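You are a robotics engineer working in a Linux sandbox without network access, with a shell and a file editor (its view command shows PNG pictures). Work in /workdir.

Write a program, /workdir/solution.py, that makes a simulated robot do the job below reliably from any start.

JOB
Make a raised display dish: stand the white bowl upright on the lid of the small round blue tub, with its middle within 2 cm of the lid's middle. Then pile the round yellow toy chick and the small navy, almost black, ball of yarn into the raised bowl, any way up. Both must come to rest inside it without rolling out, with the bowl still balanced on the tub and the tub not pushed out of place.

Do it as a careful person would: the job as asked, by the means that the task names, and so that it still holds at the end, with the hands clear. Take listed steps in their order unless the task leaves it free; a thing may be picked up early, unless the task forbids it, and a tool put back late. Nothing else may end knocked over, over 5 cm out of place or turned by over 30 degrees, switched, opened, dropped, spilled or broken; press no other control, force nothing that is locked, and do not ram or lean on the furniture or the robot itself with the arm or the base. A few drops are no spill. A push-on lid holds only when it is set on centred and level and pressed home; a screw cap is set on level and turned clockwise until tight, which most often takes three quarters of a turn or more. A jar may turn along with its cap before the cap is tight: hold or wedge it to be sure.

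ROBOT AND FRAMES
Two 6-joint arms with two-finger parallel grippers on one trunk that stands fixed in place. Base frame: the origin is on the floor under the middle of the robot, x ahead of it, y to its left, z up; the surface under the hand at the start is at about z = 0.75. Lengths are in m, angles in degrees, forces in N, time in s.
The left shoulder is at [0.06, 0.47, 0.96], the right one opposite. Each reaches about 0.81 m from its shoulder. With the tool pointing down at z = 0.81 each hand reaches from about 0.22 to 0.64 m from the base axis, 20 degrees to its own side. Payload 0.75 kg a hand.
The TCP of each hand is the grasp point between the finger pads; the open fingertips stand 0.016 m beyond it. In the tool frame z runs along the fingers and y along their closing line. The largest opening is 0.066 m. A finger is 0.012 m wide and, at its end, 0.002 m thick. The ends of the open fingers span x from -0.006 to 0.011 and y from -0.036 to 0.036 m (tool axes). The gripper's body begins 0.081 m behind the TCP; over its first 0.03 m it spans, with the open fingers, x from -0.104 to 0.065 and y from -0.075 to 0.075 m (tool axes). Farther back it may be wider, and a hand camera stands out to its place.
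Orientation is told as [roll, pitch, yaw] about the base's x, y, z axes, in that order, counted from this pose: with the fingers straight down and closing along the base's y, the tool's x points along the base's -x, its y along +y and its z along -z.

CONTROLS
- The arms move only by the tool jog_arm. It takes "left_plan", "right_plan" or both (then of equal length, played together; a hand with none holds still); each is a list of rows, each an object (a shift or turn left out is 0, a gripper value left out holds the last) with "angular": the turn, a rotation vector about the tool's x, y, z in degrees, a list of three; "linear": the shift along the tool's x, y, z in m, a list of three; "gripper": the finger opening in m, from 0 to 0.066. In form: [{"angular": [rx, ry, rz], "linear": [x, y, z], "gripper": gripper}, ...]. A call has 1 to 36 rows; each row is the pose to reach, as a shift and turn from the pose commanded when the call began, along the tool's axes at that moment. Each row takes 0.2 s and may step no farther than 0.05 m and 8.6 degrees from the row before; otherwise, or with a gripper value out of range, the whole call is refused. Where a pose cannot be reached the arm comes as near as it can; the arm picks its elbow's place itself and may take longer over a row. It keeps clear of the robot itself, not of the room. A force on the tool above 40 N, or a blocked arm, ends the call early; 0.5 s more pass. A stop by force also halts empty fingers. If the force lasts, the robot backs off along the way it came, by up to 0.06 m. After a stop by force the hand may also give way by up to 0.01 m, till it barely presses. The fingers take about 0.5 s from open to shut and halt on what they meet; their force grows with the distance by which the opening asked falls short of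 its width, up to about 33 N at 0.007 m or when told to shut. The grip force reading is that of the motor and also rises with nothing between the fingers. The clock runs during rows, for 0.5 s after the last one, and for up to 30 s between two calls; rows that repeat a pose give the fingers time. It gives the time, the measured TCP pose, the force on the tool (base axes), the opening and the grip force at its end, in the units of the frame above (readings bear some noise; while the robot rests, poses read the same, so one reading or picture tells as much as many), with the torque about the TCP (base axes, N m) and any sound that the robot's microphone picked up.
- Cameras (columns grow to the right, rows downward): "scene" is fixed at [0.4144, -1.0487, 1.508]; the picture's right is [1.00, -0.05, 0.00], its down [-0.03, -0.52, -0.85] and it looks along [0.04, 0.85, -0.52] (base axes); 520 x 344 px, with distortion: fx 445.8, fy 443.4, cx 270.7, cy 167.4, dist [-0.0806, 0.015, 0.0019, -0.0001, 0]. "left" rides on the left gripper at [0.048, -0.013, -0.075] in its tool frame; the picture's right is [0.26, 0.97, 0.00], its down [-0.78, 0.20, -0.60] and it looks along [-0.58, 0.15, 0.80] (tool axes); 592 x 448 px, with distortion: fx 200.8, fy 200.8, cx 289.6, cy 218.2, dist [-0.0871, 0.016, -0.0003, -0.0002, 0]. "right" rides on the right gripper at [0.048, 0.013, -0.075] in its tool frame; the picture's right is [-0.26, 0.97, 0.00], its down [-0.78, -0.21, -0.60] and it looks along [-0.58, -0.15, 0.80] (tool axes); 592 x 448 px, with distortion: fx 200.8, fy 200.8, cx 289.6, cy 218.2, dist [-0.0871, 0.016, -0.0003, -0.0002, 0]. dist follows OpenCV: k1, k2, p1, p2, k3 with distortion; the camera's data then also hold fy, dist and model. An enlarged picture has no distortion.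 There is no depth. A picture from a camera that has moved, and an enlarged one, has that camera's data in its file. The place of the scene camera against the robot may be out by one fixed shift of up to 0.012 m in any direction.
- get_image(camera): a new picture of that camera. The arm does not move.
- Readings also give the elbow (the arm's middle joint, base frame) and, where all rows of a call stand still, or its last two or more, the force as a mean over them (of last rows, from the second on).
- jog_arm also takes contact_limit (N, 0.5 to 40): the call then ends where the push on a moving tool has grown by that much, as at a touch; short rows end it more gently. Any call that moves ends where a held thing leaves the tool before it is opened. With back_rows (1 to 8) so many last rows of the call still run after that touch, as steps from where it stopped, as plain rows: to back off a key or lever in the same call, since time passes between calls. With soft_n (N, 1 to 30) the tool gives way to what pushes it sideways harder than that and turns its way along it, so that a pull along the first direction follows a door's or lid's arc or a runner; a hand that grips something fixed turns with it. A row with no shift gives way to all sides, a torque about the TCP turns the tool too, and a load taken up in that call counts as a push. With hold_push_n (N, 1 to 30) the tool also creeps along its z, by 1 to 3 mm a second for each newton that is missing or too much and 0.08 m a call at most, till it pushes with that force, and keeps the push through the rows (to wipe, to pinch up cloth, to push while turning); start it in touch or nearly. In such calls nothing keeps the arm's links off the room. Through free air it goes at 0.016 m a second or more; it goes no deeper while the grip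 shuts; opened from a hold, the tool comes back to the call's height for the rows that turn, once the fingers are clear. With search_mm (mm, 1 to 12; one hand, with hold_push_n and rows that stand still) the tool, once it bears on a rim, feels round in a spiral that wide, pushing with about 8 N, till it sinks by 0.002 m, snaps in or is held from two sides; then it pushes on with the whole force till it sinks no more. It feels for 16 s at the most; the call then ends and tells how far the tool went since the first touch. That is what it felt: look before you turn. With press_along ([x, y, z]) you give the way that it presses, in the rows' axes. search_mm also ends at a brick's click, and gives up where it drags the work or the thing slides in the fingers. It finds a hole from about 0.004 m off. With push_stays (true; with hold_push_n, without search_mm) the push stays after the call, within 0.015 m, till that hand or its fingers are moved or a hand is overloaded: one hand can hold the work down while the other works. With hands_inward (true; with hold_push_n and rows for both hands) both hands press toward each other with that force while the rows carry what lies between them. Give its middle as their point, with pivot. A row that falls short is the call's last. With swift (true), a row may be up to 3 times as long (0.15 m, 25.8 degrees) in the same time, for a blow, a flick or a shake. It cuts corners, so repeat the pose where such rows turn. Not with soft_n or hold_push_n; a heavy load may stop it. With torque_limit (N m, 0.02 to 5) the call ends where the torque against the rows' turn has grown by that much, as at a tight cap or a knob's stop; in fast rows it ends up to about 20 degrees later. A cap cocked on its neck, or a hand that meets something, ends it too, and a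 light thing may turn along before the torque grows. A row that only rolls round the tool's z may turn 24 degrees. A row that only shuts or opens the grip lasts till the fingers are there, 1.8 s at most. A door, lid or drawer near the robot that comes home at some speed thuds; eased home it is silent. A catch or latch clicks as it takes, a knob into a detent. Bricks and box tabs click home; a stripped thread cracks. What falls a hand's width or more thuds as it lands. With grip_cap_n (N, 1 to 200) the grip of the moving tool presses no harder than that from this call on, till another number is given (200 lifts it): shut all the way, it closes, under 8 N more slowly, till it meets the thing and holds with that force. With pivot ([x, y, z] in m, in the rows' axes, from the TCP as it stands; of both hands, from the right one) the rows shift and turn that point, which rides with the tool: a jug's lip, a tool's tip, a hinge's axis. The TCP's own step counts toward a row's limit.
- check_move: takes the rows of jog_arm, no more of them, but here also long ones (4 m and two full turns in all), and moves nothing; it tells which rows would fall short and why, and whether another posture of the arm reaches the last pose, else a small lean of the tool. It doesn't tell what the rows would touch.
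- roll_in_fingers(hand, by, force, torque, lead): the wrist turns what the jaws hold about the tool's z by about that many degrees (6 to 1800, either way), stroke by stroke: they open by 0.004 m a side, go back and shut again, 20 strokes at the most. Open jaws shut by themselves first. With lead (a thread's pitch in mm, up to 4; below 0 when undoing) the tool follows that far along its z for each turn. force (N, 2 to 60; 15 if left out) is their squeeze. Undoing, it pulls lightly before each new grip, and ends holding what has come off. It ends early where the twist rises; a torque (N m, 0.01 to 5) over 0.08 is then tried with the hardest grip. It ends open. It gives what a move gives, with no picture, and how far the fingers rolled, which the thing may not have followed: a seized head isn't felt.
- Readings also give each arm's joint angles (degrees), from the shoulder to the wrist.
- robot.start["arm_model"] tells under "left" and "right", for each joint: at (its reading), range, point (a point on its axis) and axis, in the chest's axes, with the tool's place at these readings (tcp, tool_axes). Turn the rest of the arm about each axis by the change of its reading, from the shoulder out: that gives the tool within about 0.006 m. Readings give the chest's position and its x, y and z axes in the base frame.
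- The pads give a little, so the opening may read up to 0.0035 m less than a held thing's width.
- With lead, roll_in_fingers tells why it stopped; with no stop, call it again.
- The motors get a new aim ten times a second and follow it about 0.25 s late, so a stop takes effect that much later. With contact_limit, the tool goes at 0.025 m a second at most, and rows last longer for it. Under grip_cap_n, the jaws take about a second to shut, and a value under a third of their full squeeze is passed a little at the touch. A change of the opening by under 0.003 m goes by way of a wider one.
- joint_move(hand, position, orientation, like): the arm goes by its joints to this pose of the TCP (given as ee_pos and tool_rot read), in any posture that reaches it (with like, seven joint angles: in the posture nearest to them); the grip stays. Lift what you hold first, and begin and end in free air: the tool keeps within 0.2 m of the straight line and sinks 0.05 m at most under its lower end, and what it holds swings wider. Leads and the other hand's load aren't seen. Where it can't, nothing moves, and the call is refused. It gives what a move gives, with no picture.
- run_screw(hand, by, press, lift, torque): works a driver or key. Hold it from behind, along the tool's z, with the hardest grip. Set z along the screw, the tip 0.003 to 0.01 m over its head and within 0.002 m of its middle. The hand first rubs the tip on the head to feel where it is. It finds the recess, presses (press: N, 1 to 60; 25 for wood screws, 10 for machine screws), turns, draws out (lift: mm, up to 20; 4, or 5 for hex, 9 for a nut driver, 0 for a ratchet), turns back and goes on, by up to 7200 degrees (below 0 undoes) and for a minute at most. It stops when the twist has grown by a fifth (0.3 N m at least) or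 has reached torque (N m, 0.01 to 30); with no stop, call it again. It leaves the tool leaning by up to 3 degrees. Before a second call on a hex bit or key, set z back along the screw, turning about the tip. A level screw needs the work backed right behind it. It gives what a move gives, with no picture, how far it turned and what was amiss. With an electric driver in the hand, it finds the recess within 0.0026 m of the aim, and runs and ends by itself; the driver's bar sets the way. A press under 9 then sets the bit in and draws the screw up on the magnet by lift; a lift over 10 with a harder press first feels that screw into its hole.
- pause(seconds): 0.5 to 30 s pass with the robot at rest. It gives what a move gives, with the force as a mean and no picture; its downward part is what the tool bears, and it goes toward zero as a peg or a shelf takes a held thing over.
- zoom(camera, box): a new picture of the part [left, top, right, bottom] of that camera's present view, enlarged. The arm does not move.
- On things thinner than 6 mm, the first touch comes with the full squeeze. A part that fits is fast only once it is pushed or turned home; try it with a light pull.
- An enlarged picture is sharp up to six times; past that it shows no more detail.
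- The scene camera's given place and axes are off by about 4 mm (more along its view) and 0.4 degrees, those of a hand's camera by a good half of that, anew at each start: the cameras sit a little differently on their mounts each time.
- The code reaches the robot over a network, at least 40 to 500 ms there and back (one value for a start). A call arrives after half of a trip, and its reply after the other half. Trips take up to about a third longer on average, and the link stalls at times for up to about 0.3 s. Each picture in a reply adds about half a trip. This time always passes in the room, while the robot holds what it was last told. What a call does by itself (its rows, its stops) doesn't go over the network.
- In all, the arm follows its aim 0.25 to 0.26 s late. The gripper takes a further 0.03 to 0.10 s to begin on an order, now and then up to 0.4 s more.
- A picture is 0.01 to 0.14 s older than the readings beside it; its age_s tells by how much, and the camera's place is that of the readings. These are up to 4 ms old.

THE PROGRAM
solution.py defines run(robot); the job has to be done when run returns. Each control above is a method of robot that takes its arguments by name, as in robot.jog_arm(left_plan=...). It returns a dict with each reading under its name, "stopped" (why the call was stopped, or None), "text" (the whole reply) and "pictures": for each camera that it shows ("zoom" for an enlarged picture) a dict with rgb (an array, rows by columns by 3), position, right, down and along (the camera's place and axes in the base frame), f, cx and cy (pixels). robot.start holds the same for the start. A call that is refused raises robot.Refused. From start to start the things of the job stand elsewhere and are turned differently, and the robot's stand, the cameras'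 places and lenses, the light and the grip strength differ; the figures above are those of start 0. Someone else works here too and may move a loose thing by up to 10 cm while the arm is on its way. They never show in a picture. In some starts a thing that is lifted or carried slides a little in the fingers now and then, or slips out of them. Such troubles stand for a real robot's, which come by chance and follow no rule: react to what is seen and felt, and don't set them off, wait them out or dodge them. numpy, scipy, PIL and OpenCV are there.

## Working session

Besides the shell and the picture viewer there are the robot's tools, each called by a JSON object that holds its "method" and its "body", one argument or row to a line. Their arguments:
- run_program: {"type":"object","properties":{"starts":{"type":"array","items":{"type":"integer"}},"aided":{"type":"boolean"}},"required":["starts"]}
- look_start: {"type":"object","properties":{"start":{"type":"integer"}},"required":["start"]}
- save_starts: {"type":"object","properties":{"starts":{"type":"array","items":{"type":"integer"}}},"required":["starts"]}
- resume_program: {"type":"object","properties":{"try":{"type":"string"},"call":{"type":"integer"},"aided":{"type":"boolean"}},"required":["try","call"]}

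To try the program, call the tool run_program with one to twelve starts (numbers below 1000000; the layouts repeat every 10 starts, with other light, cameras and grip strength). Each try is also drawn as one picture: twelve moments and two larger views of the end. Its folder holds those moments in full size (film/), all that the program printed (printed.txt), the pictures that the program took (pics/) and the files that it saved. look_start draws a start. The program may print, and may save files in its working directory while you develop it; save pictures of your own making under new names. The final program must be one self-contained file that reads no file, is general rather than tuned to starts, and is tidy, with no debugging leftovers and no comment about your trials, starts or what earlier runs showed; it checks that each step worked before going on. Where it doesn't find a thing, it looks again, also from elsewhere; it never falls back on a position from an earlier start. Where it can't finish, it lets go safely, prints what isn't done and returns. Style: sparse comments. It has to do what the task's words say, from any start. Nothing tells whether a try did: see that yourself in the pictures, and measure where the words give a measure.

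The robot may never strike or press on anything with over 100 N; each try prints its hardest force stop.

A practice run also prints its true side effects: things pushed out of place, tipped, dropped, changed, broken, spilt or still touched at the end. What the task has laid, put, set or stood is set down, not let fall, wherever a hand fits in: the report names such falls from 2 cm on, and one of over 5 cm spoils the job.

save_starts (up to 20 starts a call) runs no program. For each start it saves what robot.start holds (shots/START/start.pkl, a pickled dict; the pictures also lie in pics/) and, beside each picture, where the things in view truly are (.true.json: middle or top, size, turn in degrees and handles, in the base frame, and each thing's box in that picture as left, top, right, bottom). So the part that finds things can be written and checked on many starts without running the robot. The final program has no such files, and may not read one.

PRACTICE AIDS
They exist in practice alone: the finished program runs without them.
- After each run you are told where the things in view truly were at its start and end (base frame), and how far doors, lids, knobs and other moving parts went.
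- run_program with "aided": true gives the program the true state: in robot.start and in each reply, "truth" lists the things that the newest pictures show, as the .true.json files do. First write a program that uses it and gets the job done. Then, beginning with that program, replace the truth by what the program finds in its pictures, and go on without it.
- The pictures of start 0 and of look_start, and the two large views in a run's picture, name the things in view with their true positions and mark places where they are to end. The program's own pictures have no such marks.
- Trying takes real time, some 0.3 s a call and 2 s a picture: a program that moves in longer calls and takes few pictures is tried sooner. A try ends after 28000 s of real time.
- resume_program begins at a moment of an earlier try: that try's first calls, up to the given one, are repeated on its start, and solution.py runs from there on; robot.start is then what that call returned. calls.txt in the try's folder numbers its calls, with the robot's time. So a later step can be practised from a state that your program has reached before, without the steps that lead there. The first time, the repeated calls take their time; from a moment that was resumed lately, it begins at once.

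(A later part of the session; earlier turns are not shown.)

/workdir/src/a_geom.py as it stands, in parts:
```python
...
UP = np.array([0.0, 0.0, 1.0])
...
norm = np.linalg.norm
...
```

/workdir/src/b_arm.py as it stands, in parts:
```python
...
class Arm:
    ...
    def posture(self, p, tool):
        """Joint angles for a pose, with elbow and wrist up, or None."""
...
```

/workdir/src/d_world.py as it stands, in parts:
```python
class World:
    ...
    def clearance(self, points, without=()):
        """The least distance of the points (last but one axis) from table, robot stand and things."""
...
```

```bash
            if arm.stretch(p, turn(lean * outward) @ tool) < arm.REACH:
                return p, turn(lean * outward) @ tool
        return p, tool

    def park(self, arm):
        p = np.array([0.15, 0.2 * arm.sign, 1.0])
        if norm(arm.pose()[0] - p) > 0.03:
            self.rise(arm)
            arm.move(p, aimed(azimuth(p - arm.shoulder), 0, 0), 0.2)

    def travel(self, arm, p, tool, height=TRAVEL_HEIGHT):
        self.park(self.arms["right" if arm.side == "left" else "left"])
        if apart(arm.pose()[0], p) > 0.03 or norm(rotvec(tool @ arm.pose()[1].T)) > 15:
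            self.rise(arm, height)
            if p[2] < height:
                arm.move(*self.overhead(arm, at_height(p, height), tool))
        arm.move(p, tool)

    # Choosing poses

    def cheapest(self, arm, options, width, without):
        """The best of (cost, position, axes) that the hand can enter and leave along its fingers."""
        hand, rated = np.vstack(arm.hand_parts(width)), []
        for cost, p, tool in options:
            stretch = max(arm.stretch(p, tool), arm.stretch(p - 0.07 * tool[:, 2], tool), arm.stretch(p + 0.025 * UP, tool))
            if stretch < arm.REACH:
                rated.append((cost + 30 * max(0, stretch - 0.57), p, tool))
        best = None
        for cost, p, tool in sorted(rated, key=lambda option: option[0]):
            if best and cost >= best[0]:
                break
            points = p + hand @ tool.T
            gap = self.world.clearance(np.vstack([points, points - 0.03 * tool[:, 2]]), without)
            # Beyond the working range there may be furniture.
            cost += 200 * max(0, 0.014 - gap) + 15 * max(0, norm(points[:, :2], axis=1).max() - 0.64)
            if gap > 0.004 and (best is None or cost < best[0]) and arm.posture(p, tool) is not None:
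                best = cost, p, tool
        return best

    @staticmethod
    def rim_grip(centre, bearing, roll):
        tool = aimed(bearing, WALL_LEAN, roll)
        return centre - (RIM_RADIUS - 0.002) * heading(bearing) + tool @ [-PAD[0], 0, RIM_BITE], tool

    def plan_grip(self, arm, name, centre):
        outward = azimuth(centre - arm.shoulder)
        if name == "bowl":
            options = [(abs(swing) / 60, *self.rim_grip(centre, outward + swing, -90 * arm.sign)) for swing in range(-180, 180, 15)]
        else:
            tools = [(lean / 30 + abs(roll + swing) / 90 + abs(swing) / 200, aimed(outward + swing, lean, roll))
                     for lean in (0, 10, 20, 30, 40, 50) for swing in ((0, -45, 45) if lean else (0,)) for roll in range(-90, 91, 15)]
            centre = at_height(centre, max(centre[2], TABLE + 0.021))
            options = [(cost, centre - tool @ PAD, tool) for cost, tool in tools]
        return self.cheapest(arm, options, OPEN, [name])

    def plan_lay(self, arm, name, hold=PAD):
        """Where in the bowl to let go of a toy that sits at hold in the hand."""
        bowl = self.world["bowl"]
        outward = azimuth(bowl - arm.shoulder)
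        others = [other for other in TOYS if other != name and self.done(other)]
        wish = bowl if others else bowl + 0.014 * heading(outward)
        tools = [(lean / 40 + abs(roll) / 120, aimed(outward, lean, roll)) for lean in range(0, 56, 5) for roll in range(-90, 91, 15)]
        options = []
        for out, bearing in [(0, 0), *itertools.product((0.014, 0.026, 0.033, 0.04), range(0, 360, 30))]:
            floor = LID + BOWL_FLOOR + 0.4 * max(0, out - 0.018)
            spot = at_height(bowl, floor + HEIGHT[name] + 0.005) + out * heading(outward + bearing)
            for other in others:
                room = (RADIUS[name] + RADIUS[other] + 0.005) ** 2 - apart(spot, self.world[other]) ** 2
                if room > 0:
                    spot[2] = max(spot[2], self.world[other][2] + np.sqrt(room))
            for extra in (0, 0.006):
                fall = spot[2] + extra - floor - HEIGHT[name]
                options += [(cost + 40 * apart(spot, wish) + 150 * fall, spot + extra * UP - tool @ hold, tool) for cost, tool in tools]
        return self.cheapest(arm, options, self.release_width(name), [name])

    @staticmethod
    def release_width(name):
        return min(OPEN, 2 * RADIUS[name] + 0.018) if name in TOYS else 0.036

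    # Handling

    def watch(self, arm, name):
        """Checks from the hand that the thing is still where the hand is heading."""
        view = self.world.look(arm.side)
        self.world.confirm(view, self.world.known - {name})
        moved = self.world.follow(view, name)
        if moved is None:
            raise Setback(f"the {name} is not where it was")
        return moved < 0.012

    def pick(self, arm, name):
        world = self.world
        if arm.width() < OPEN - 0.003:
            arm.fingers(OPEN)
        for _ in range(5):
            plan = self.plan_grip(arm, name, world[name])
            if plan is None:
                raise Setback(f"the {arm.side} hand cannot get at the {name}")
            grip, tool = plan[1] - world[name], plan[2]
            self.travel(arm, world[name] + grip - 0.1 * tool[:, 2], tool)
            if self.close_in(arm, name, grip, tool):
                break
            self.withdraw(arm, world[name][2] + 0.07)
        else:
            raise Setback(f"the {name} does not stay in place")
        self.handled.add(name)
        arm.fingers(0.0, rows=4)
        p, tool = arm.pose()
        self.held = Hold(arm, name, world[name], tool.T @ (world[name] - p), tool.T @ UP)
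        self.check_grip()

    def close_in(self, arm, name, grip, tool):
        for back in (0.055, 0.0):
            if not self.watch(arm, name):
                return False
            arm.settle(self.off_table(self.world[name] + grip) - back * tool[:, 2], tool, within=0.004 if back else 0.002)
        if not self.watch(arm, name):
            return False
        goal = self.off_table(self.world[name] + grip)
        if norm(arm.pose()[0] - goal) > 0.003:
            arm.settle(goal, tool)
        return True

    @staticmethod
    def off_table(p):
        return at_height(p, max(p[2], TABLE + 0.021))

    def withdraw(self, arm, height):
        p, tool = arm.pose()
        if p[2] < height:
            arm.move(p + (height - p[2]) * tool[:, 2] / tool[2, 2], tool, 0.08)

    def check_grip(self):
        name = self.held.name
        if self.held.arm.width() < (0.02 if name in TOYS else 0.0006):
            self.held = None
            raise Setback(f"the {name} is not in the hand")

    def measure_hold(self, with_scene=False):
        """Finds out how the thing sits in the fingers now, and where that is."""
        self.check_grip()
        world, hold = self.world, self.held
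        p, tool = hold.arm.pose()
        world.assume(hold.name, p + tool @ hold.centre, 0.015, 0.01)
        if hold.name == "bowl":
            world.bowl_axis = tool @ hold.axis
        view = world.look(hold.arm.side)
        sighting = world.sight(view, hold.name, 0.01, tilt_doubt=8.0)
        if sighting and world.absorb(view, hold.name, sighting, level=False) and hold.name == "bowl":
            hold.axis, world.bowl_axis = tool.T @ sighting.axis, sighting.axis
        world.confirm(view, world.known - {hold.name})
        if with_scene:
            view = world.close_up(world[hold.name] - 0.03 * UP)
            sighting = world.sight(view, hold.name, 0.02)
            if sighting:
                world.absorb(view, hold.name, sighting)
        p, tool = hold.arm.pose()
        hold.centre = tool.T @ (world[hold.name] - p)

    def level_pose(self, centre, bearing=None):
        """The hand's pose that has the held bowl upright with its rim's middle at centre."""
        hold = self.held
        tool = hold.arm.pose()[1]
        tool = turn(np.degrees(np.cross(tool @ hold.axis, UP))) @ tool
        if bearing is not None:
            tool = turn((bearing - azimuth(tool @ hold.centre)) * UP) @ tool
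        return centre - tool @ hold.centre, tool

    def let_go(self):
        hold, self.held = self.held, None
        p, tool = hold.arm.pose()
        centre = p + tool @ hold.centre
        hold.arm.fingers(self.release_width(hold.name), rows=3)
        self.withdraw(hold.arm, p[2] + 0.07)
        return centre

    def raise_bowl(self):
        world = self.world
        plans = [(self.plan_grip(arm, "bowl", world["bowl"]), self.plan_grip(arm, "bowl", self.seat()), arm) for arm in self.arms.values()]
        plans = [(grip[0] + seat[0], arm) for grip, seat, arm in plans if grip and seat]
        if not plans:
            raise Setback("no arm reaches both the bowl and the tub")
        arm = min(plans, key=lambda plan: plan[0])[1]
        self.pick(arm, "bowl")
        arm.move(arm.pose()[0] + 0.02 * UP, speed=0.05)
        world.drift(arm.side, 2)
        self.measure_hold()
        arm.move(*self.level_pose(at_height(world["bowl"], self.seat()[2] + 0.022)), speed=0.08)
        self.measure_hold(with_scene=True)
        world.follow(world.look("scene"), "tub")
        bearing = azimuth(self.plan_grip(arm, "bowl", self.seat())[2][:, 2])
        arm.move(*self.level_pose(self.seat() + 0.02 * UP, bearing), speed=0.1)
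        for gap in (0.012, 0.008, 0.008, 0.008):
            self.measure_hold(with_scene=True)
            if gap < 0.01 and apart(world["bowl"], world["tub"]) < 0.004:
                break
            arm.settle(*self.level_pose(self.seat() + gap * UP), speed=0.05)
        arm.move(*self.level_pose(self.seat() - 0.004 * UP), speed=0.02, touching=True)
        self.measure_hold(with_scene=True)
        world.assume("bowl", at_height(self.let_go(), self.seat()[2]), 0.01, 0.001)
        world.bowl_axis = UP
        world.drift(arm.side, 2)
        seen = world.confirm(world.look(arm.side), ["bowl"])
        self.park(arm)
        if not seen | world.confirm(world.close_up(world["bowl"] - 0.03 * UP), ["bowl"]):
            raise Setback("the bowl did not stay on the lid")

    def seat(self):
        return at_height(self.world["tub"], LID + HEIGHT["bowl"])

    def fetch(self, name):
        world = self.world
        plans = [(self.plan_grip(arm, name, world[name]), self.plan_lay(arm, name), arm) for arm in self.arms.values()]
        plans = [(grip[0] + lay[0], arm) for grip, lay, arm in plans if grip and lay]
        if not plans:
            raise Setback(f"no arm reaches both the {name} and the bowl")
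        arm = min(plans, key=lambda plan: plan[0])[1]
        self.pick(arm, name)
        self.withdraw(arm, arm.pose()[0][2] + 0.03)
        self.measure_hold()
        _, p, tool = self.plan_lay(arm, name, self.held.centre)
        spot = p + tool @ self.held.centre - world["bowl"]
        above = world["bowl"][2] + 0.05
        self.travel(arm, p + (above - p[2]) * tool[:, 2] / tool[2, 2], tool, above)
        self.measure_hold()
        goal = world["bowl"] + spot - tool @ self.held.centre
        arm.settle(goal - 0.02 * tool[:, 2], tool, within=0.003)
        arm.move(goal, tool, 0.03, touching=True)
        world.assume(name, self.let_go() - 0.006 * UP, 0.03, 0.007)
        if name not in world.confirm(world.look(arm.side), world.known):
            raise Setback(f"the {name} is not seen in the bowl")

    def work(self):
        world = self.world
        pictures = self.link.state["pictures"]
        view = world.view("scene", pictures["scene"])
        for name in HEIGHT:
            self.spot(view, name)
        for side in self.arms:
            world.confirm(world.view(side, pictures[side]), world.known)
        world.confirm(world.close_up(world["tub"], 0.08), ["tub"])
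        self.raise_bowl()
        for name in TOYS:
            self.spot(world.look("scene"), name)
            self.fetch(name)
        for arm in self.arms.values():
            self.park(arm)


class Hold:
    """A thing in a hand: where it was taken from, and its middle and axis in the tool's frame."""

    def __init__(self, arm, name, origin, centre, axis):
        self.arm, self.name, self.origin, self.centre, self.axis = arm, name, origin, centre, axis


def run(robot):
    Job(robot).work()
E
cat > my/hooks.py <<'E'


import pickle,sys,time,traceback
np.set_printoptions(precision=4,suppress=True,linewidth=200)
class D:
    log=[];truth={};out=None;job=None;views=[]
def say(*a): print(*a,file=D.out,flush=True)
def mm(v): return '['+' '.join('%.0f'%x for x in np.array(v)*1000)+']'
def dg(v): return '['+' '.join('%.1f'%x for x in v)+']'
def tp(n):
    t=[v for k,v in D.truth.items() if k.endswith(n)]
    if not t:return None
    return np.array(t[0]['centre'])+UP*{'bowl':.0293,'tub':.038,'chick':.006,'ball':0.0005}[n],t[0].get('tilt')
def where():
    f=sys._getframe(2);o=[]
    while f:
        if isinstance(f.f_locals.get('self'),Job) and f.f_code.co_name not in('work','<listcomp>'):o.append(f.f_code.co_name)
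        f=f.f_back
    return '/'.join(o[:2][::-1])
_call=Link.call
def call(self,control,**kw):
    r=_call(self,control,**kw)
    for x in r.get('truth') or []:D.truth[x['name']]=x
    D.log.append(dict(name=control,kw=kw,res=r,truth=dict(D.truth),state={k:v for k,v in self.state.items() if k!='pictures'}))
    extra=[l for l in r['text'].split('\n') if not l.startswith(('left','right','chest','clock'))]
    if control=='jog_arm' and (extra or r['stopped']):say('  !!',len(D.log)-1,r['stopped'],extra)
    return r
Link.call=call
_move=Arm.move
def move(self,p,tool=None,*a,**k):
    w=where()
    try:_move(self,p,tool,*a,**k)
    finally:
        q,Q=self.pose();s=self.link.state;h=self.side
        say(len(D.log)-1,'MOVE',w,h[0],s['clock'],mm(q),'err',mm(q-p),'lean %.0f'%np.degrees(np.arccos(-Q[2,2])),'F',dg(s[h+'_ft_force']),'w',s[h+'_width'])
Arm.move=move
_fing=Arm.fingers
def fing(self,*a,**k):
    _fing(self,*a,**k);s=self.link.state;h=self.side
    say(len(D.log)-1,'GRIP',h[0],s['clock'],mm(self.pose()[0]),a,'w',s[h+'_width'],s[h+'_grasp_force'],'F',dg(s[h+'_ft_force']))
Arm.fingers=fing
_view=World.view
def view(self,camera,picture):
    v=_view(self,camera,picture);v.n=len(D.log)-1;v.dbg=picture['rgb'].copy()
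    v.dbg[...,2]=np.where(v.clear<.5,np.minimum(v.dbg[...,2].astype(int)+40,255),v.dbg[...,2])
    D.views.append((v.n,camera,v.dbg));say(v.n,'LOOK',where(),camera)
    D.log[-1].setdefault('world',dict(mean=self.mean.copy(),cov=self.cov.copy(),known=set(self.known),axis=self.bowl_axis))
    return v
World.view=view
_abs=World.absorb
def absorb(self,view,name,s,*a,**k):
    b=self[name];ok=_abs(self,view,name,s,*a,**k);t=tp(name)
    for q in view.project(outline(name,s.centre,s.axis,view.eye)[0])[::3]:cv2.circle(view.dbg,q.round().astype(int).tolist(),1,(0,255,0) if ok else (255,0,0),-1)
    say('     ',name,'ok' if ok else 'REJ','%.2f %.2f'%(s.score,s.seen),'inn',mm(s.centre-b),'->',mm(self[name]),dg(np.degrees(s.axis[:2])) if name=='bowl' else '',*(('TRUE err',mm(self[name]-t[0]),'tilt',t[1]) if t else ()))
    return ok
World.absorb=absorb
_si=Setback.__init__
def si(self,*a):
    _si(self,*a);say('  SETBACK',*a)
Setback.__init__=si
_ji=Job.__init__
def ji(self,robot):
    _ji(self,robot);D.job=self
Job.__init__=ji
_run=run
def run(robot):
    D.out=open('trace.txt','w')
    for x in robot.start.get('truth') or []:D.truth[x['name']]=x
    D.log.append(dict(name='start',res=robot.start,truth=dict(D.truth),state={k:v for k,v in robot.start.items() if k!='pictures'}))
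    try:_run(robot)
    finally:
        w=D.job.world
        say('END',{n:mm(w[n]) for n in w.known},dg(w['left'][:6]),dg(w['right'][:6]),mm(w['scene'][:3]),'cpu %.0f'%time.process_time())
        import os;os.makedirs('dbg',exist_ok=True)
        for n,c,im in D.views:cv2.imwrite(f'dbg_{n:03d}_{c}.jpg',im[...,::-1])
        pickle.dump(D.log,open('log.pkl','wb'))
E
cat > build.sh <<'E'
#!/bin/bash
# build.sh dev|final
cd /workdir
cat src/a_geom.py src/b_arm.py src/c_view.py src/d_world.py src/e_job.py > my/sol.py
if [ "$1" = dev ]; then cat my/sol.py my/hooks.py > solution.py; else cp my/sol.py solution.py; fi
python3 -m py_compile solution.py && wc -l solution.py
E
chmod +x build.sh; ./build.sh dev
cat > my/p1.py <<'E'
import sys,pickle,json,time;sys.path.insert(0,'my')
from sol import *
np.set_printoptions(precision=3,suppress=True,linewidth=200)
def desc(arm,pl,c):
    if pl is None:return 'None'
    q=arm.posture(*pl[1:]);return 'c%.1f lean%.0f j4=%.0f j5=%.0f d%s'%(pl[0],np.degrees(np.arccos(-pl[2][2,2])),q[4],q[5],((pl[1]-c)*1000).round())
for i in range(10):
    S=pickle.load(open(f'shots/{i}/start.pkl','rb'))
    T={t['name'].split()[-1]:np.array(t['centre']) for c in('scene','left','right') for t in json.load(open(f'shots/{i}/pics/000_{c}.true.json'))['things']}
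    class R:start=S
    j=Job(R);w=j.world;t=time.time()
    for n in HEIGHT:w.assume(n,at_height(T[n],TABLE+HEIGHT[n]),.01,.01)
    L,Rr=j.arms.values()
    print(i,'bowl',desc(Rr,j.plan_grip(Rr,'bowl',w['bowl']),w['bowl']),'|',desc(Rr,j.plan_grip(Rr,'bowl',j.seat()),j.seat()))
    w.assume('bowl',j.seat(),.01,.01)
    for n in TOYS:
        a,b=j.plan_lay(L,n),j.plan_lay(Rr,n)
        print('  ',n,desc(L,j.plan_grip(L,n,w[n]),w[n]),'| L',desc(L,a,w['bowl']),'| R',desc(Rr,b,w['bowl'])[:12],'%.1fs'%(time.time()-t))
        w.assume(n,at_height((a or b)[1],LID+BOWL_FLOOR+HEIGHT[n]),.01,.01)
E
python3 my/p1.py
```

```text
999 solution.py
0 bowl c0.0 lean18 j4=25 j5=89 d[-69. -37. -13.] | c0.0 lean18 j4=60 j5=90 d[-55. -56. -13.]
   chick c1.5 lean40 j4=12 j5=-15 d[ 0. -1.  2.] | L c2.8 lean30 j4=51 j5=17 d[ -8. -11. -15.] | R c4.0 lean35  2.2s
   ball c0.3 lean0 j4=55 j5=30 d[ 2. -0.  1.] | L c6.3 lean20 j4=63 j5=-0 d[-28.  26.  -1.] | R c6.2 lean45  3.9s
1 bowl c0.0 lean18 j4=18 j5=89 d[-64. -46. -13.] | c0.0 lean18 j4=50 j5=90 d[-34. -71. -13.]
   chick c1.1 lean20 j4=33 j5=-106 d[-1. -1.  2.] | L c0.8 lean0 j4=67 j5=-0 d[ 10. -12. -16.] | R c1.9 lean30  0.8s
   ball c0.2 lean0 j4=32 j5=15 d[ 2. -1.  1.] | L c3.0 lean0 j4=61 j5=-0 d[-20.  24. -12.] | R c4.5 lean40  2.2s
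2 bowl c0.2 lean18 j4=25 j5=89 d[-72. -31. -13.] | c0.3 lean18 j4=63 j5=90 d[-57. -54. -13.]
   chick c2.2 lean30 j4=33 j5=-0 d[ 1. -1.  2.] | L c4.1 lean35 j4=48 j5=17 d[ -8. -11. -15.] | R c4.8 lean40  3.8s
   ball c0.7 lean20 j4=35 j5=-0 d[ 1. -1.  2.] | L c6.8 lean30 j4=49 j5=-0 d[-29.  26.  -0.] | R c7.7 lean50  5.5s
3 bowl c0.0 lean18 j4=12 j5=89 d[-57. -54. -13.] | c0.0 lean18 j4=40 j5=90 d[-40. -68. -13.]
   chick c0.3 lean0 j4=58 j5=-15 d[ 1. -1.  1.] | L c0.9 lean5 j4=73 j5=-0 d[  9. -13. -16.] | R c1.0 lean10  0.8s
   ball c1.1 lean20 j4=20 j5=-0 d[ 1. -1.  2.] | L c3.0 lean0 j4=73 j5=-0 d[-17.  26. -12.] | R c3.8 lean10  2.2s
4 bowl c0.0 lean18 j4=12 j5=89 d[-65. -45. -13.] | c0.0 lean18 j4=43 j5=90 d[-49. -62. -13.]
   chick c0.0 lean0 j4=42 j5=-0 d[ 2. -1.  1.] | L c1.4 lean20 j4=59 j5=-0 d[ 10. -12. -15.] | R c1.2 lean15  0.8s
   ball c0.0 lean0 j4=36 j5=-0 d[ 1. -1.  1.] | L c3.7 lean10 j4=67 j5=-0 d[-19.  25. -17.] | R c4.3 lean15  2.5s
5 bowl c0.8 lean18 j4=27 j5=-17 d[-20. -76. -13.] | c0.0 lean18 j4=53 j5=90 d[-58. -53. -13.]
   chick c0.9 lean20 j4=45 j5=-0 d[ 1. -1.  2.] | L c5.0 lean40 j4=41 j5=17 d[ -9. -10. -15.] | R c2.4 lean30  2.6s
   ball c0.0 lean0 j4=42 j5=-0 d[ 1. -1.  1.] | L c7.1 lean30 j4=52 j5=-0 d[-27.  27.   0.] | R c4.6 lean35  4.0s
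6 bowl c0.0 lean18 j4=24 j5=89 d[-66. -43. -13.] | c0.0 lean18 j4=47 j5=90 d[-49. -61. -13.]
   chick c0.1 lean0 j4=48 j5=-0 d[ 2. -1.  1.] | L c1.3 lean20 j4=58 j5=-0 d[ 10. -12. -15.] | R c1.4 lean25  0.8s
   ball c0.7 lean20 j4=24 j5=-0 d[ 1. -1.  2.] | L c3.6 lean5 j4=76 j5=-0 d[-20.  23. -17.] | R c4.8 lean15  2.6s
7 bowl c0.0 lean18 j4=11 j5=89 d[-76. -19. -13.] | c0.0 lean18 j4=40 j5=90 d[-61. -50. -13.]
   chick c0.7 lean20 j4=45 j5=-0 d[ 1. -1.  2.] | L c6.5 lean50 j4=30 j5=20 d[-20. -16.  -6.] | R c1.0 lean10  1.8s
   ball c0.7 lean20 j4=42 j5=-0 d[ 1. -1.  2.] | L c8.3 lean45 j4=32 j5=-0 d[-19.  26.   8.] | R c2.9 lean10  3.3s
8 bowl c0.0 lean18 j4=12 j5=89 d[-65. -44. -13.] | c0.0 lean18 j4=38 j5=89 d[-48. -63. -13.]
   chick c0.0 lean0 j4=39 j5=-0 d[ 2. -1.  1.] | L c1.4 lean25 j4=50 j5=-0 d[  8. -13. -15.] | R c0.9 lean5 j 0.8s
   ball c0.3 lean0 j4=49 j5=30 d[ 2. -1.  1.] | L c3.7 lean10 j4=67 j5=-0 d[-17.  26. -17.] | R c3.7 lean10  2.3s
9 bowl c0.0 lean18 j4=26 j5=89 d[-70. -37. -13.] | c0.0 lean18 j4=52 j5=90 d[-59. -52. -13.]
   chick c0.3 lean0 j4=62 j5=30 d[ 2. -0.  1.] | L c5.9 lean40 j4=41 j5=-0 d[-9.  9. -9.] | R c2.2 lean30  2.4s
   ball c0.0 lean0 j4=62 j5=-0 d[ 1. -2.  1.] | L c8.3 lean40 j4=38 j5=-0 d[-27.  28.  19.] | R c5.9 lean45  4.0s
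```

```bash
cd /workdir; wc -l src/*.py; python3 - <<'E'
s=open('src/e_job.py').read()
a=s.index('            points = p + hand @ tool.T');b=s.index('        return best')
s=s[:a]+'''            points = p + hand @ tool.T
            # Beyond the working range there may be furniture.
            cost += 15 * max(0, norm(points[:, :2], axis=1).max() - 0.64)
            gap = np.inf
            for back, up in ((0, 0), (0.025, 0), (0.05, 0), (0.075, 0), (0.1, 0), (0.1, 0.04), (0.1, 0.08)):
                if gap > 0.004:
                    gap = min(gap, self.world.clearance(points - back * tool[:, 2] + up * UP, without) - 0.1 * back)
            cost += 200 * max(0, 0.014 - gap)
            q = arm.posture(p, tool) if gap > 0.004 and (best is None or cost < best[0]) else None
            if q is not None:
                # A nearly straight wrist makes small corrections badly.
                cost += max(0, 30 - q[4]) / 8
                best = (cost, p, tool) if best is None or cost < best[0] else best
'''+s[b:]
s=s.replace("for lean in (0, 10, 20, 30, 40, 50) for swing in ((0, -45, 45) if lean else (0,)) for roll in range(-90, 91, 15)]","for lean in range(0, 61, 10) for swing in (range(-150, 181, 30) if lean else [0]) for roll in range(-90, 91, 15)]")
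open('src/e_job.py','w').write(s)
E
./build.sh dev; python3 my/p1.py | cut -c1-60 | paste - - - | cut -c1-190
```

```text
   65 src/a_geom.py
  192 src/b_arm.py
  171 src/c_view.py
  152 src/d_world.py
  343 src/e_job.py
  923 total
1006 solution.py
0 bowl c0.5 lean18 j4=34 j5=146 d[-79.   2. -13.] | c0.0 lea	   chick c1.3 lean20 j4=54 j5=-55 d[ 0. -2.  2.] | L c2.8 le	   ball c0.3 lean0 j4=55 j5=30 d[ 2. -0.  1.] | L c6.3 lean2
1 bowl c0.7 lean18 j4=28 j5=26 d[-32. -72. -13.] | c0.0 lean	   chick c1.2 lean20 j4=40 j5=-136 d[-1. -1.  1.] | L c0.8 l	   ball c0.2 lean0 j4=32 j5=15 d[ 2. -1.  1.] | L c3.0 lean0
2 bowl c0.5 lean18 j4=34 j5=146 d[-78.   9. -13.] | c0.3 lea	   chick c2.2 lean30 j4=33 j5=-0 d[ 1. -1.  2.] | L c4.1 lea	   ball c0.7 lean20 j4=35 j5=-0 d[ 1. -1.  2.] | L c6.8 lean
3 bowl c0.8 lean18 j4=31 j5=-1 d[ -2. -79. -13.] | c0.0 lean	   chick c0.3 lean0 j4=58 j5=-15 d[ 1. -1.  1.] | L c0.9 lea	   ball c1.5 lean10 j4=44 j5=-118 d[-2. -1.  1.] | L c3.0 le
4 bowl c0.8 lean18 j4=32 j5=-0 d[-14. -77. -13.] | c0.0 lean	   chick c0.0 lean0 j4=42 j5=-0 d[ 2. -1.  1.] | L c1.4 lean	   ball c0.0 lean0 j4=36 j5=-0 d[ 1. -1.  1.] | L c3.7 lean1
5 bowl c1.1 lean18 j4=27 j5=-17 d[-20. -76. -13.] | c0.0 lea	   chick c0.9 lean20 j4=45 j5=-0 d[ 1. -1.  2.] | L c5.0 lea	   ball c0.0 lean0 j4=42 j5=-0 d[ 1. -1.  1.] | L c7.1 lean3
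6 bowl c0.5 lean18 j4=32 j5=147 d[-79.  -5. -13.] | c0.0 lea	   chick c0.1 lean0 j4=48 j5=-0 d[ 2. -1.  1.] | L c1.3 lean	   ball c1.1 lean20 j4=30 j5=52 d[ 1. -1.  2.] | L c3.6 lean
7 bowl c1.0 lean18 j4=39 j5=-166 d[-54.  57. -13.] | c0.0 le	   chick c0.7 lean20 j4=45 j5=-0 d[ 1. -1.  2.] | L c6.6 lea	   ball c0.7 lean20 j4=42 j5=-0 d[ 1. -1.  2.] | L c9.2 lean
8 bowl c0.8 lean18 j4=31 j5=-1 d[-15. -77. -13.] | c0.0 lean	   chick c0.0 lean0 j4=39 j5=-0 d[ 2. -1.  1.] | L c1.4 lean	   ball c0.3 lean0 j4=49 j5=30 d[ 2. -1.  1.] | L c3.7 lean1
9 bowl c0.5 lean18 j4=28 j5=120 d[-77. -18. -13.] | c0.0 lea	   chick c0.3 lean0 j4=62 j5=30 d[ 2. -0.  1.] | L c5.9 lean	   ball c0.0 lean0 j4=62 j5=-0 d[ 1. -2.  1.] | L c8.3 lean4
```

{"method": "run_program", "body": {
  "starts": [6],
  "aided": true
}}

```text
start 6: the program crashed; ended at 74 s after 46 calls; force stops 0; side effects: blue tub was pushed out of place; picture: runs/007_start6/film.png
truly, at the start (base frame, m): white bowl middle [0.498, -0.197, 0.781], turned -144.0 degrees; blue tub lid middle [0.463, 0.009, 0.814], turned -122.0 degrees; yellow toy chick middle [0.46, 0.306, 0.774], turned 140.0 degrees; navy yarn ball middle [0.32, 0.057, 0.772], turned 42.0 degrees; blue tub middle [0.463, 0.009, 0.78], turned -122.0 degrees; purple toy tulip middle [0.629, 0.001, 0.767], turned -86.0 degrees
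truly, at the end (base frame, m): white bowl middle [0.459, 0.03, 0.781], turned -174.0 degrees; blue tub lid middle [0.487, 0.205, 0.814], turned -147.0 degrees; yellow toy chick middle [0.46, 0.306, 0.774], turned 140.0 degrees; navy yarn ball middle [0.32, 0.057, 0.772], turned 42.0 degrees; blue tub middle [0.487, 0.205, 0.78], turned -147.0 degrees
Traceback (most recent call last):
  File "solution.py", line 1000, in run
    try:_run(robot)
        ~~~~^^^^^^^
  File "solution.py", line 930, in run
    Job(robot).work()
    ~~~~~~~~~~~~~~~^^
  File "solution.py", line 914, in work
    self.raise_bowl()
    ~~~~~~~~~~~~~~~^^
  File "solution.py", line 878, in raise_bowl
    raise Setback("the bowl did not stay on the lid")
<run_path>.Setback: the bowl did not stay on the lid
```

```bash
cd /workdir; cat $(ls -d runs/* | tail -1)/trace.txt
```

```text
0 LOOK  scene
      tub ok 1.00 1.00 inn [0 0 0] -> [456 8 818]  TRUE err [-7 -1 0] tilt 0
      bowl ok 0.78 1.00 inn [0 0 0] -> [492 -200 810] [-0.0 -0.0] TRUE err [-6 -3 -0] tilt 0
      chick ok 1.00 1.00 inn [0 0 0] -> [452 308 780]  TRUE err [-8 2 0] tilt 0
      ball ok 1.00 1.00 inn [0 0 -0] -> [313 54 772]  TRUE err [-7 -3 -0] tilt 45
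0 LOOK  left
      ball ok 1.00 1.00 inn [4 -9 -4] -> [314 50 773]  TRUE err [-6 -7 0] tilt 45
0 LOOK  right
      bowl ok 0.86 1.00 inn [12 4 -11] -> [494 -202 810] [-3.1 -1.1] TRUE err [-4 -5 -0] tilt 0
      ball ok 1.00 1.00 inn [9 3 -2] -> [318 49 773]  TRUE err [-2 -8 0] tilt 45
1 LOOK  scene
      tub ok 0.98 1.00 inn [2 -1 0] -> [460 4 818]  TRUE err [-3 -5 0] tilt 0
2 MOVE travel/park l 5.7 [150 201 1003] err [-0 1 3] lean 1 F [3.8 -10.5 2.7] w 0.066
3 MOVE pick/travel r 11.3 [387 -207 959] err [1 -0 -1] lean 18 F [1.3 1.7 6.3] w 0.0663
4 MOVE pick/travel r 13.2 [385 -205 892] err [-1 1 1] lean 18 F [0.3 1.4 5.7] w 0.0663
5 LOOK close_in/watch right
      bowl ok 0.77 0.65 inn [5 -4 -3] -> [497 -202 810] [-0.8 1.0] TRUE err [-1 -5 -1] tilt 0
6 MOVE pick/close_in r 15.8 [402 -206 850] err [0 1 1] lean 18 F [-10.0 -7.4 3.4] w 0.0663
7 LOOK close_in/watch right
      bowl REJ 0.59 0.49 inn [-64 32 -1] -> [497 -202 810] [0.1 0.4] TRUE err [66 -36 -1] tilt 0
      bowl ok 0.59 0.49 inn [-64 32 -1] -> [433 -170 810] [0.1 0.4] TRUE err [2 -4 -1] tilt 0
8 MOVE pick/withdraw r 18.2 [392 -205 882] err [0 1 2] lean 19 F [5.3 4.0 -7.0] w 0.0663
9 MOVE travel/rise r 20.3 [392 -205 959] err [-1 -0 -1] lean 18 F [0.7 -0.5 -8.9] w 0.0663
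10 MOVE pick/travel r 24.7 [395 -272 959] err [-1 1 -1] lean 18 F [-12.0 -3.3 -2.4] w 0.0663
11 MOVE pick/travel r 26.5 [394 -272 890] err [-1 1 -1] lean 18 F [1.4 0.1 6.4] w 0.0663
12 LOOK close_in/watch right
      bowl ok 0.75 0.57 inn [-3 6 -0] -> [433 -168 810] [0.4 -0.1] TRUE err [2 -2 -1] tilt 0
13 MOVE pick/close_in r 29.1 [401 -258 848] err [1 -1 -0] lean 18 F [-7.9 -4.0 2.7] w 0.0663
14 LOOK close_in/watch right
      bowl ok 0.66 0.49 inn [0 3 -3] -> [433 -167 810] [0.2 -1.2] TRUE err [2 -1 -1] tilt 0
15 MOVE pick/close_in r 31.9 [406 -240 798] err [-1 1 1] lean 18 F [-9.3 -6.2 4.8] w 0.0663
16 LOOK close_in/watch right
      bowl ok 0.51 0.34 inn [0 4 -1] -> [433 -166 810] [-0.8 0.7] TRUE err [2 -0 -1] tilt 0
17 GRIP r 35.3 [407 -238 799] (0.0,) w 0.0036 33.1 F [-10.0 -4.7 5.8]
18 MOVE raise_bowl r 37.1 [405 -238 815] err [-2 -0 -4] lean 18 F [-1.8 1.5 -12.6] w 0.0032
19 LOOK raise_bowl/measure_hold right
      bowl ok 0.51 0.30 inn [13 -4 -7] -> [441 -171 821] [2.0 -3.0] TRUE err [6 -1 -2] tilt 3
20 MOVE raise_bowl r 40.2 [406 -239 895] err [1 -2 -1] lean 16 F [0.7 -0.2 -12.3] w 0.0032
21 LOOK raise_bowl/measure_hold right
22 LOOK raise_bowl/measure_hold scene
      bowl ok 0.55 0.35 inn [-4 -10 0] -> [439 -180 897] [-0.4 -0.0] TRUE err [-0 -13 11] tilt 4
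23 LOOK raise_bowl scene
24 MOVE raise_bowl r 45.6 [419 -46 892] err [-1 -2 -5] lean 16 F [-12.4 -15.6 -1.6] w 0.0032
25 LOOK raise_bowl/measure_hold right
      bowl ok 0.60 0.35 inn [9 13 -13] -> [467 16 885] [3.6 3.2] TRUE err [3 -3 7] tilt 5
26 LOOK raise_bowl/measure_hold scene
27 MOVE raise_bowl r 48.5 [414 -57 886] err [-1 -1 -5] lean 20 F [14.0 17.0 -5.3] w 0.0032
28 MOVE raise_bowl r 49.9 [413 -58 888] err [-1 -2 -3] lean 20 F [7.1 8.0 -9.8] w 0.0032
29 MOVE raise_bowl r 51.4 [416 -55 892] err [1 1 1] lean 20 F [4.1 5.9 -8.4] w 0.0032
30 LOOK raise_bowl/measure_hold right
      bowl ok 0.59 0.34 inn [4 1 -2] -> [467 8 890] [0.5 0.8] TRUE err [4 -4 6] tilt 1
31 LOOK raise_bowl/measure_hold scene
      bowl ok 0.65 0.60 inn [-5 -16 4] -> [463 4 887] [-1.9 -4.1] TRUE err [-0 -8 1] tilt 1
32 MOVE raise_bowl r 53.9 [414 -51 886] err [-1 1 -2] lean 21 F [2.5 1.2 3.0] w 0.0032
33 LOOK raise_bowl/measure_hold right
      bowl ok 0.59 0.35 inn [3 3 -0] -> [465 12 885] [0.6 0.2] TRUE err [1 -6 2] tilt 1
34 LOOK raise_bowl/measure_hold scene
      bowl ok 0.69 0.48 inn [-1 9 -0] -> [465 14 887] [0.4 0.2] TRUE err [1 -4 6] tilt 1
35 MOVE raise_bowl r 56.4 [414 -56 888] err [1 0 3] lean 22 F [13.1 17.3 -5.5] w 0.0032
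36 MOVE raise_bowl r 57.8 [413 -58 885] err [0 -1 0] lean 22 F [1.0 1.7 3.9] w 0.0032
37 LOOK raise_bowl/measure_hold right
      bowl ok 0.59 0.34 inn [1 -2 -2] -> [465 5 885] [0.2 0.2] TRUE err [1 -6 5] tilt 2
38 LOOK raise_bowl/measure_hold scene
      bowl ok 0.71 0.49 inn [-1 6 -0] -> [464 6 887] [0.4 0.6] TRUE err [1 -5 6] tilt 2
39 MOVE raise_bowl r 61.1 [413 -55 872] err [0 0 -0] lean 22 F [-2.9 -4.8 2.7] w 0.0032
40 LOOK raise_bowl/measure_hold right
      bowl ok 0.59 0.34 inn [1 6 -4] -> [464 13 871] [-2.0 0.3] TRUE err [1 0 2] tilt 2
41 LOOK raise_bowl/measure_hold scene
      bowl ok 0.71 0.49 inn [-1 -1 -0] -> [464 13 871] [-1.0 0.1] TRUE err [1 -0 2] tilt 2
42 GRIP r 64.7 [413 -56 872] (0.036,) w 0.0365 0.0 F [-3.7 -4.0 -1.0]
43 MOVE let_go/withdraw r 67.3 [395 -74 951] err [1 2 9] lean 23 F [11.4 13.5 -2.2] w 0.0365
44 LOOK raise_bowl right
45 MOVE raise_bowl/park r 73.5 [151 -200 1005] err [1 -0 5] lean 1 F [4.2 11.7 0.9] w 0.0365
46 LOOK raise_bowl scene
  SETBACK the bowl did not stay on the lid
END {'ball': '[321 53 773]', 'tub': '[464 8 818]', 'bowl': '[464 13 878]', 'chick': '[460 308 780]'} [0.1 0.0 -0.0 -1.1 0.3 0.3] [0.4 -0.6 0.0 -0.1 0.8 -0.0] [4 2 -1] cpu 4
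```

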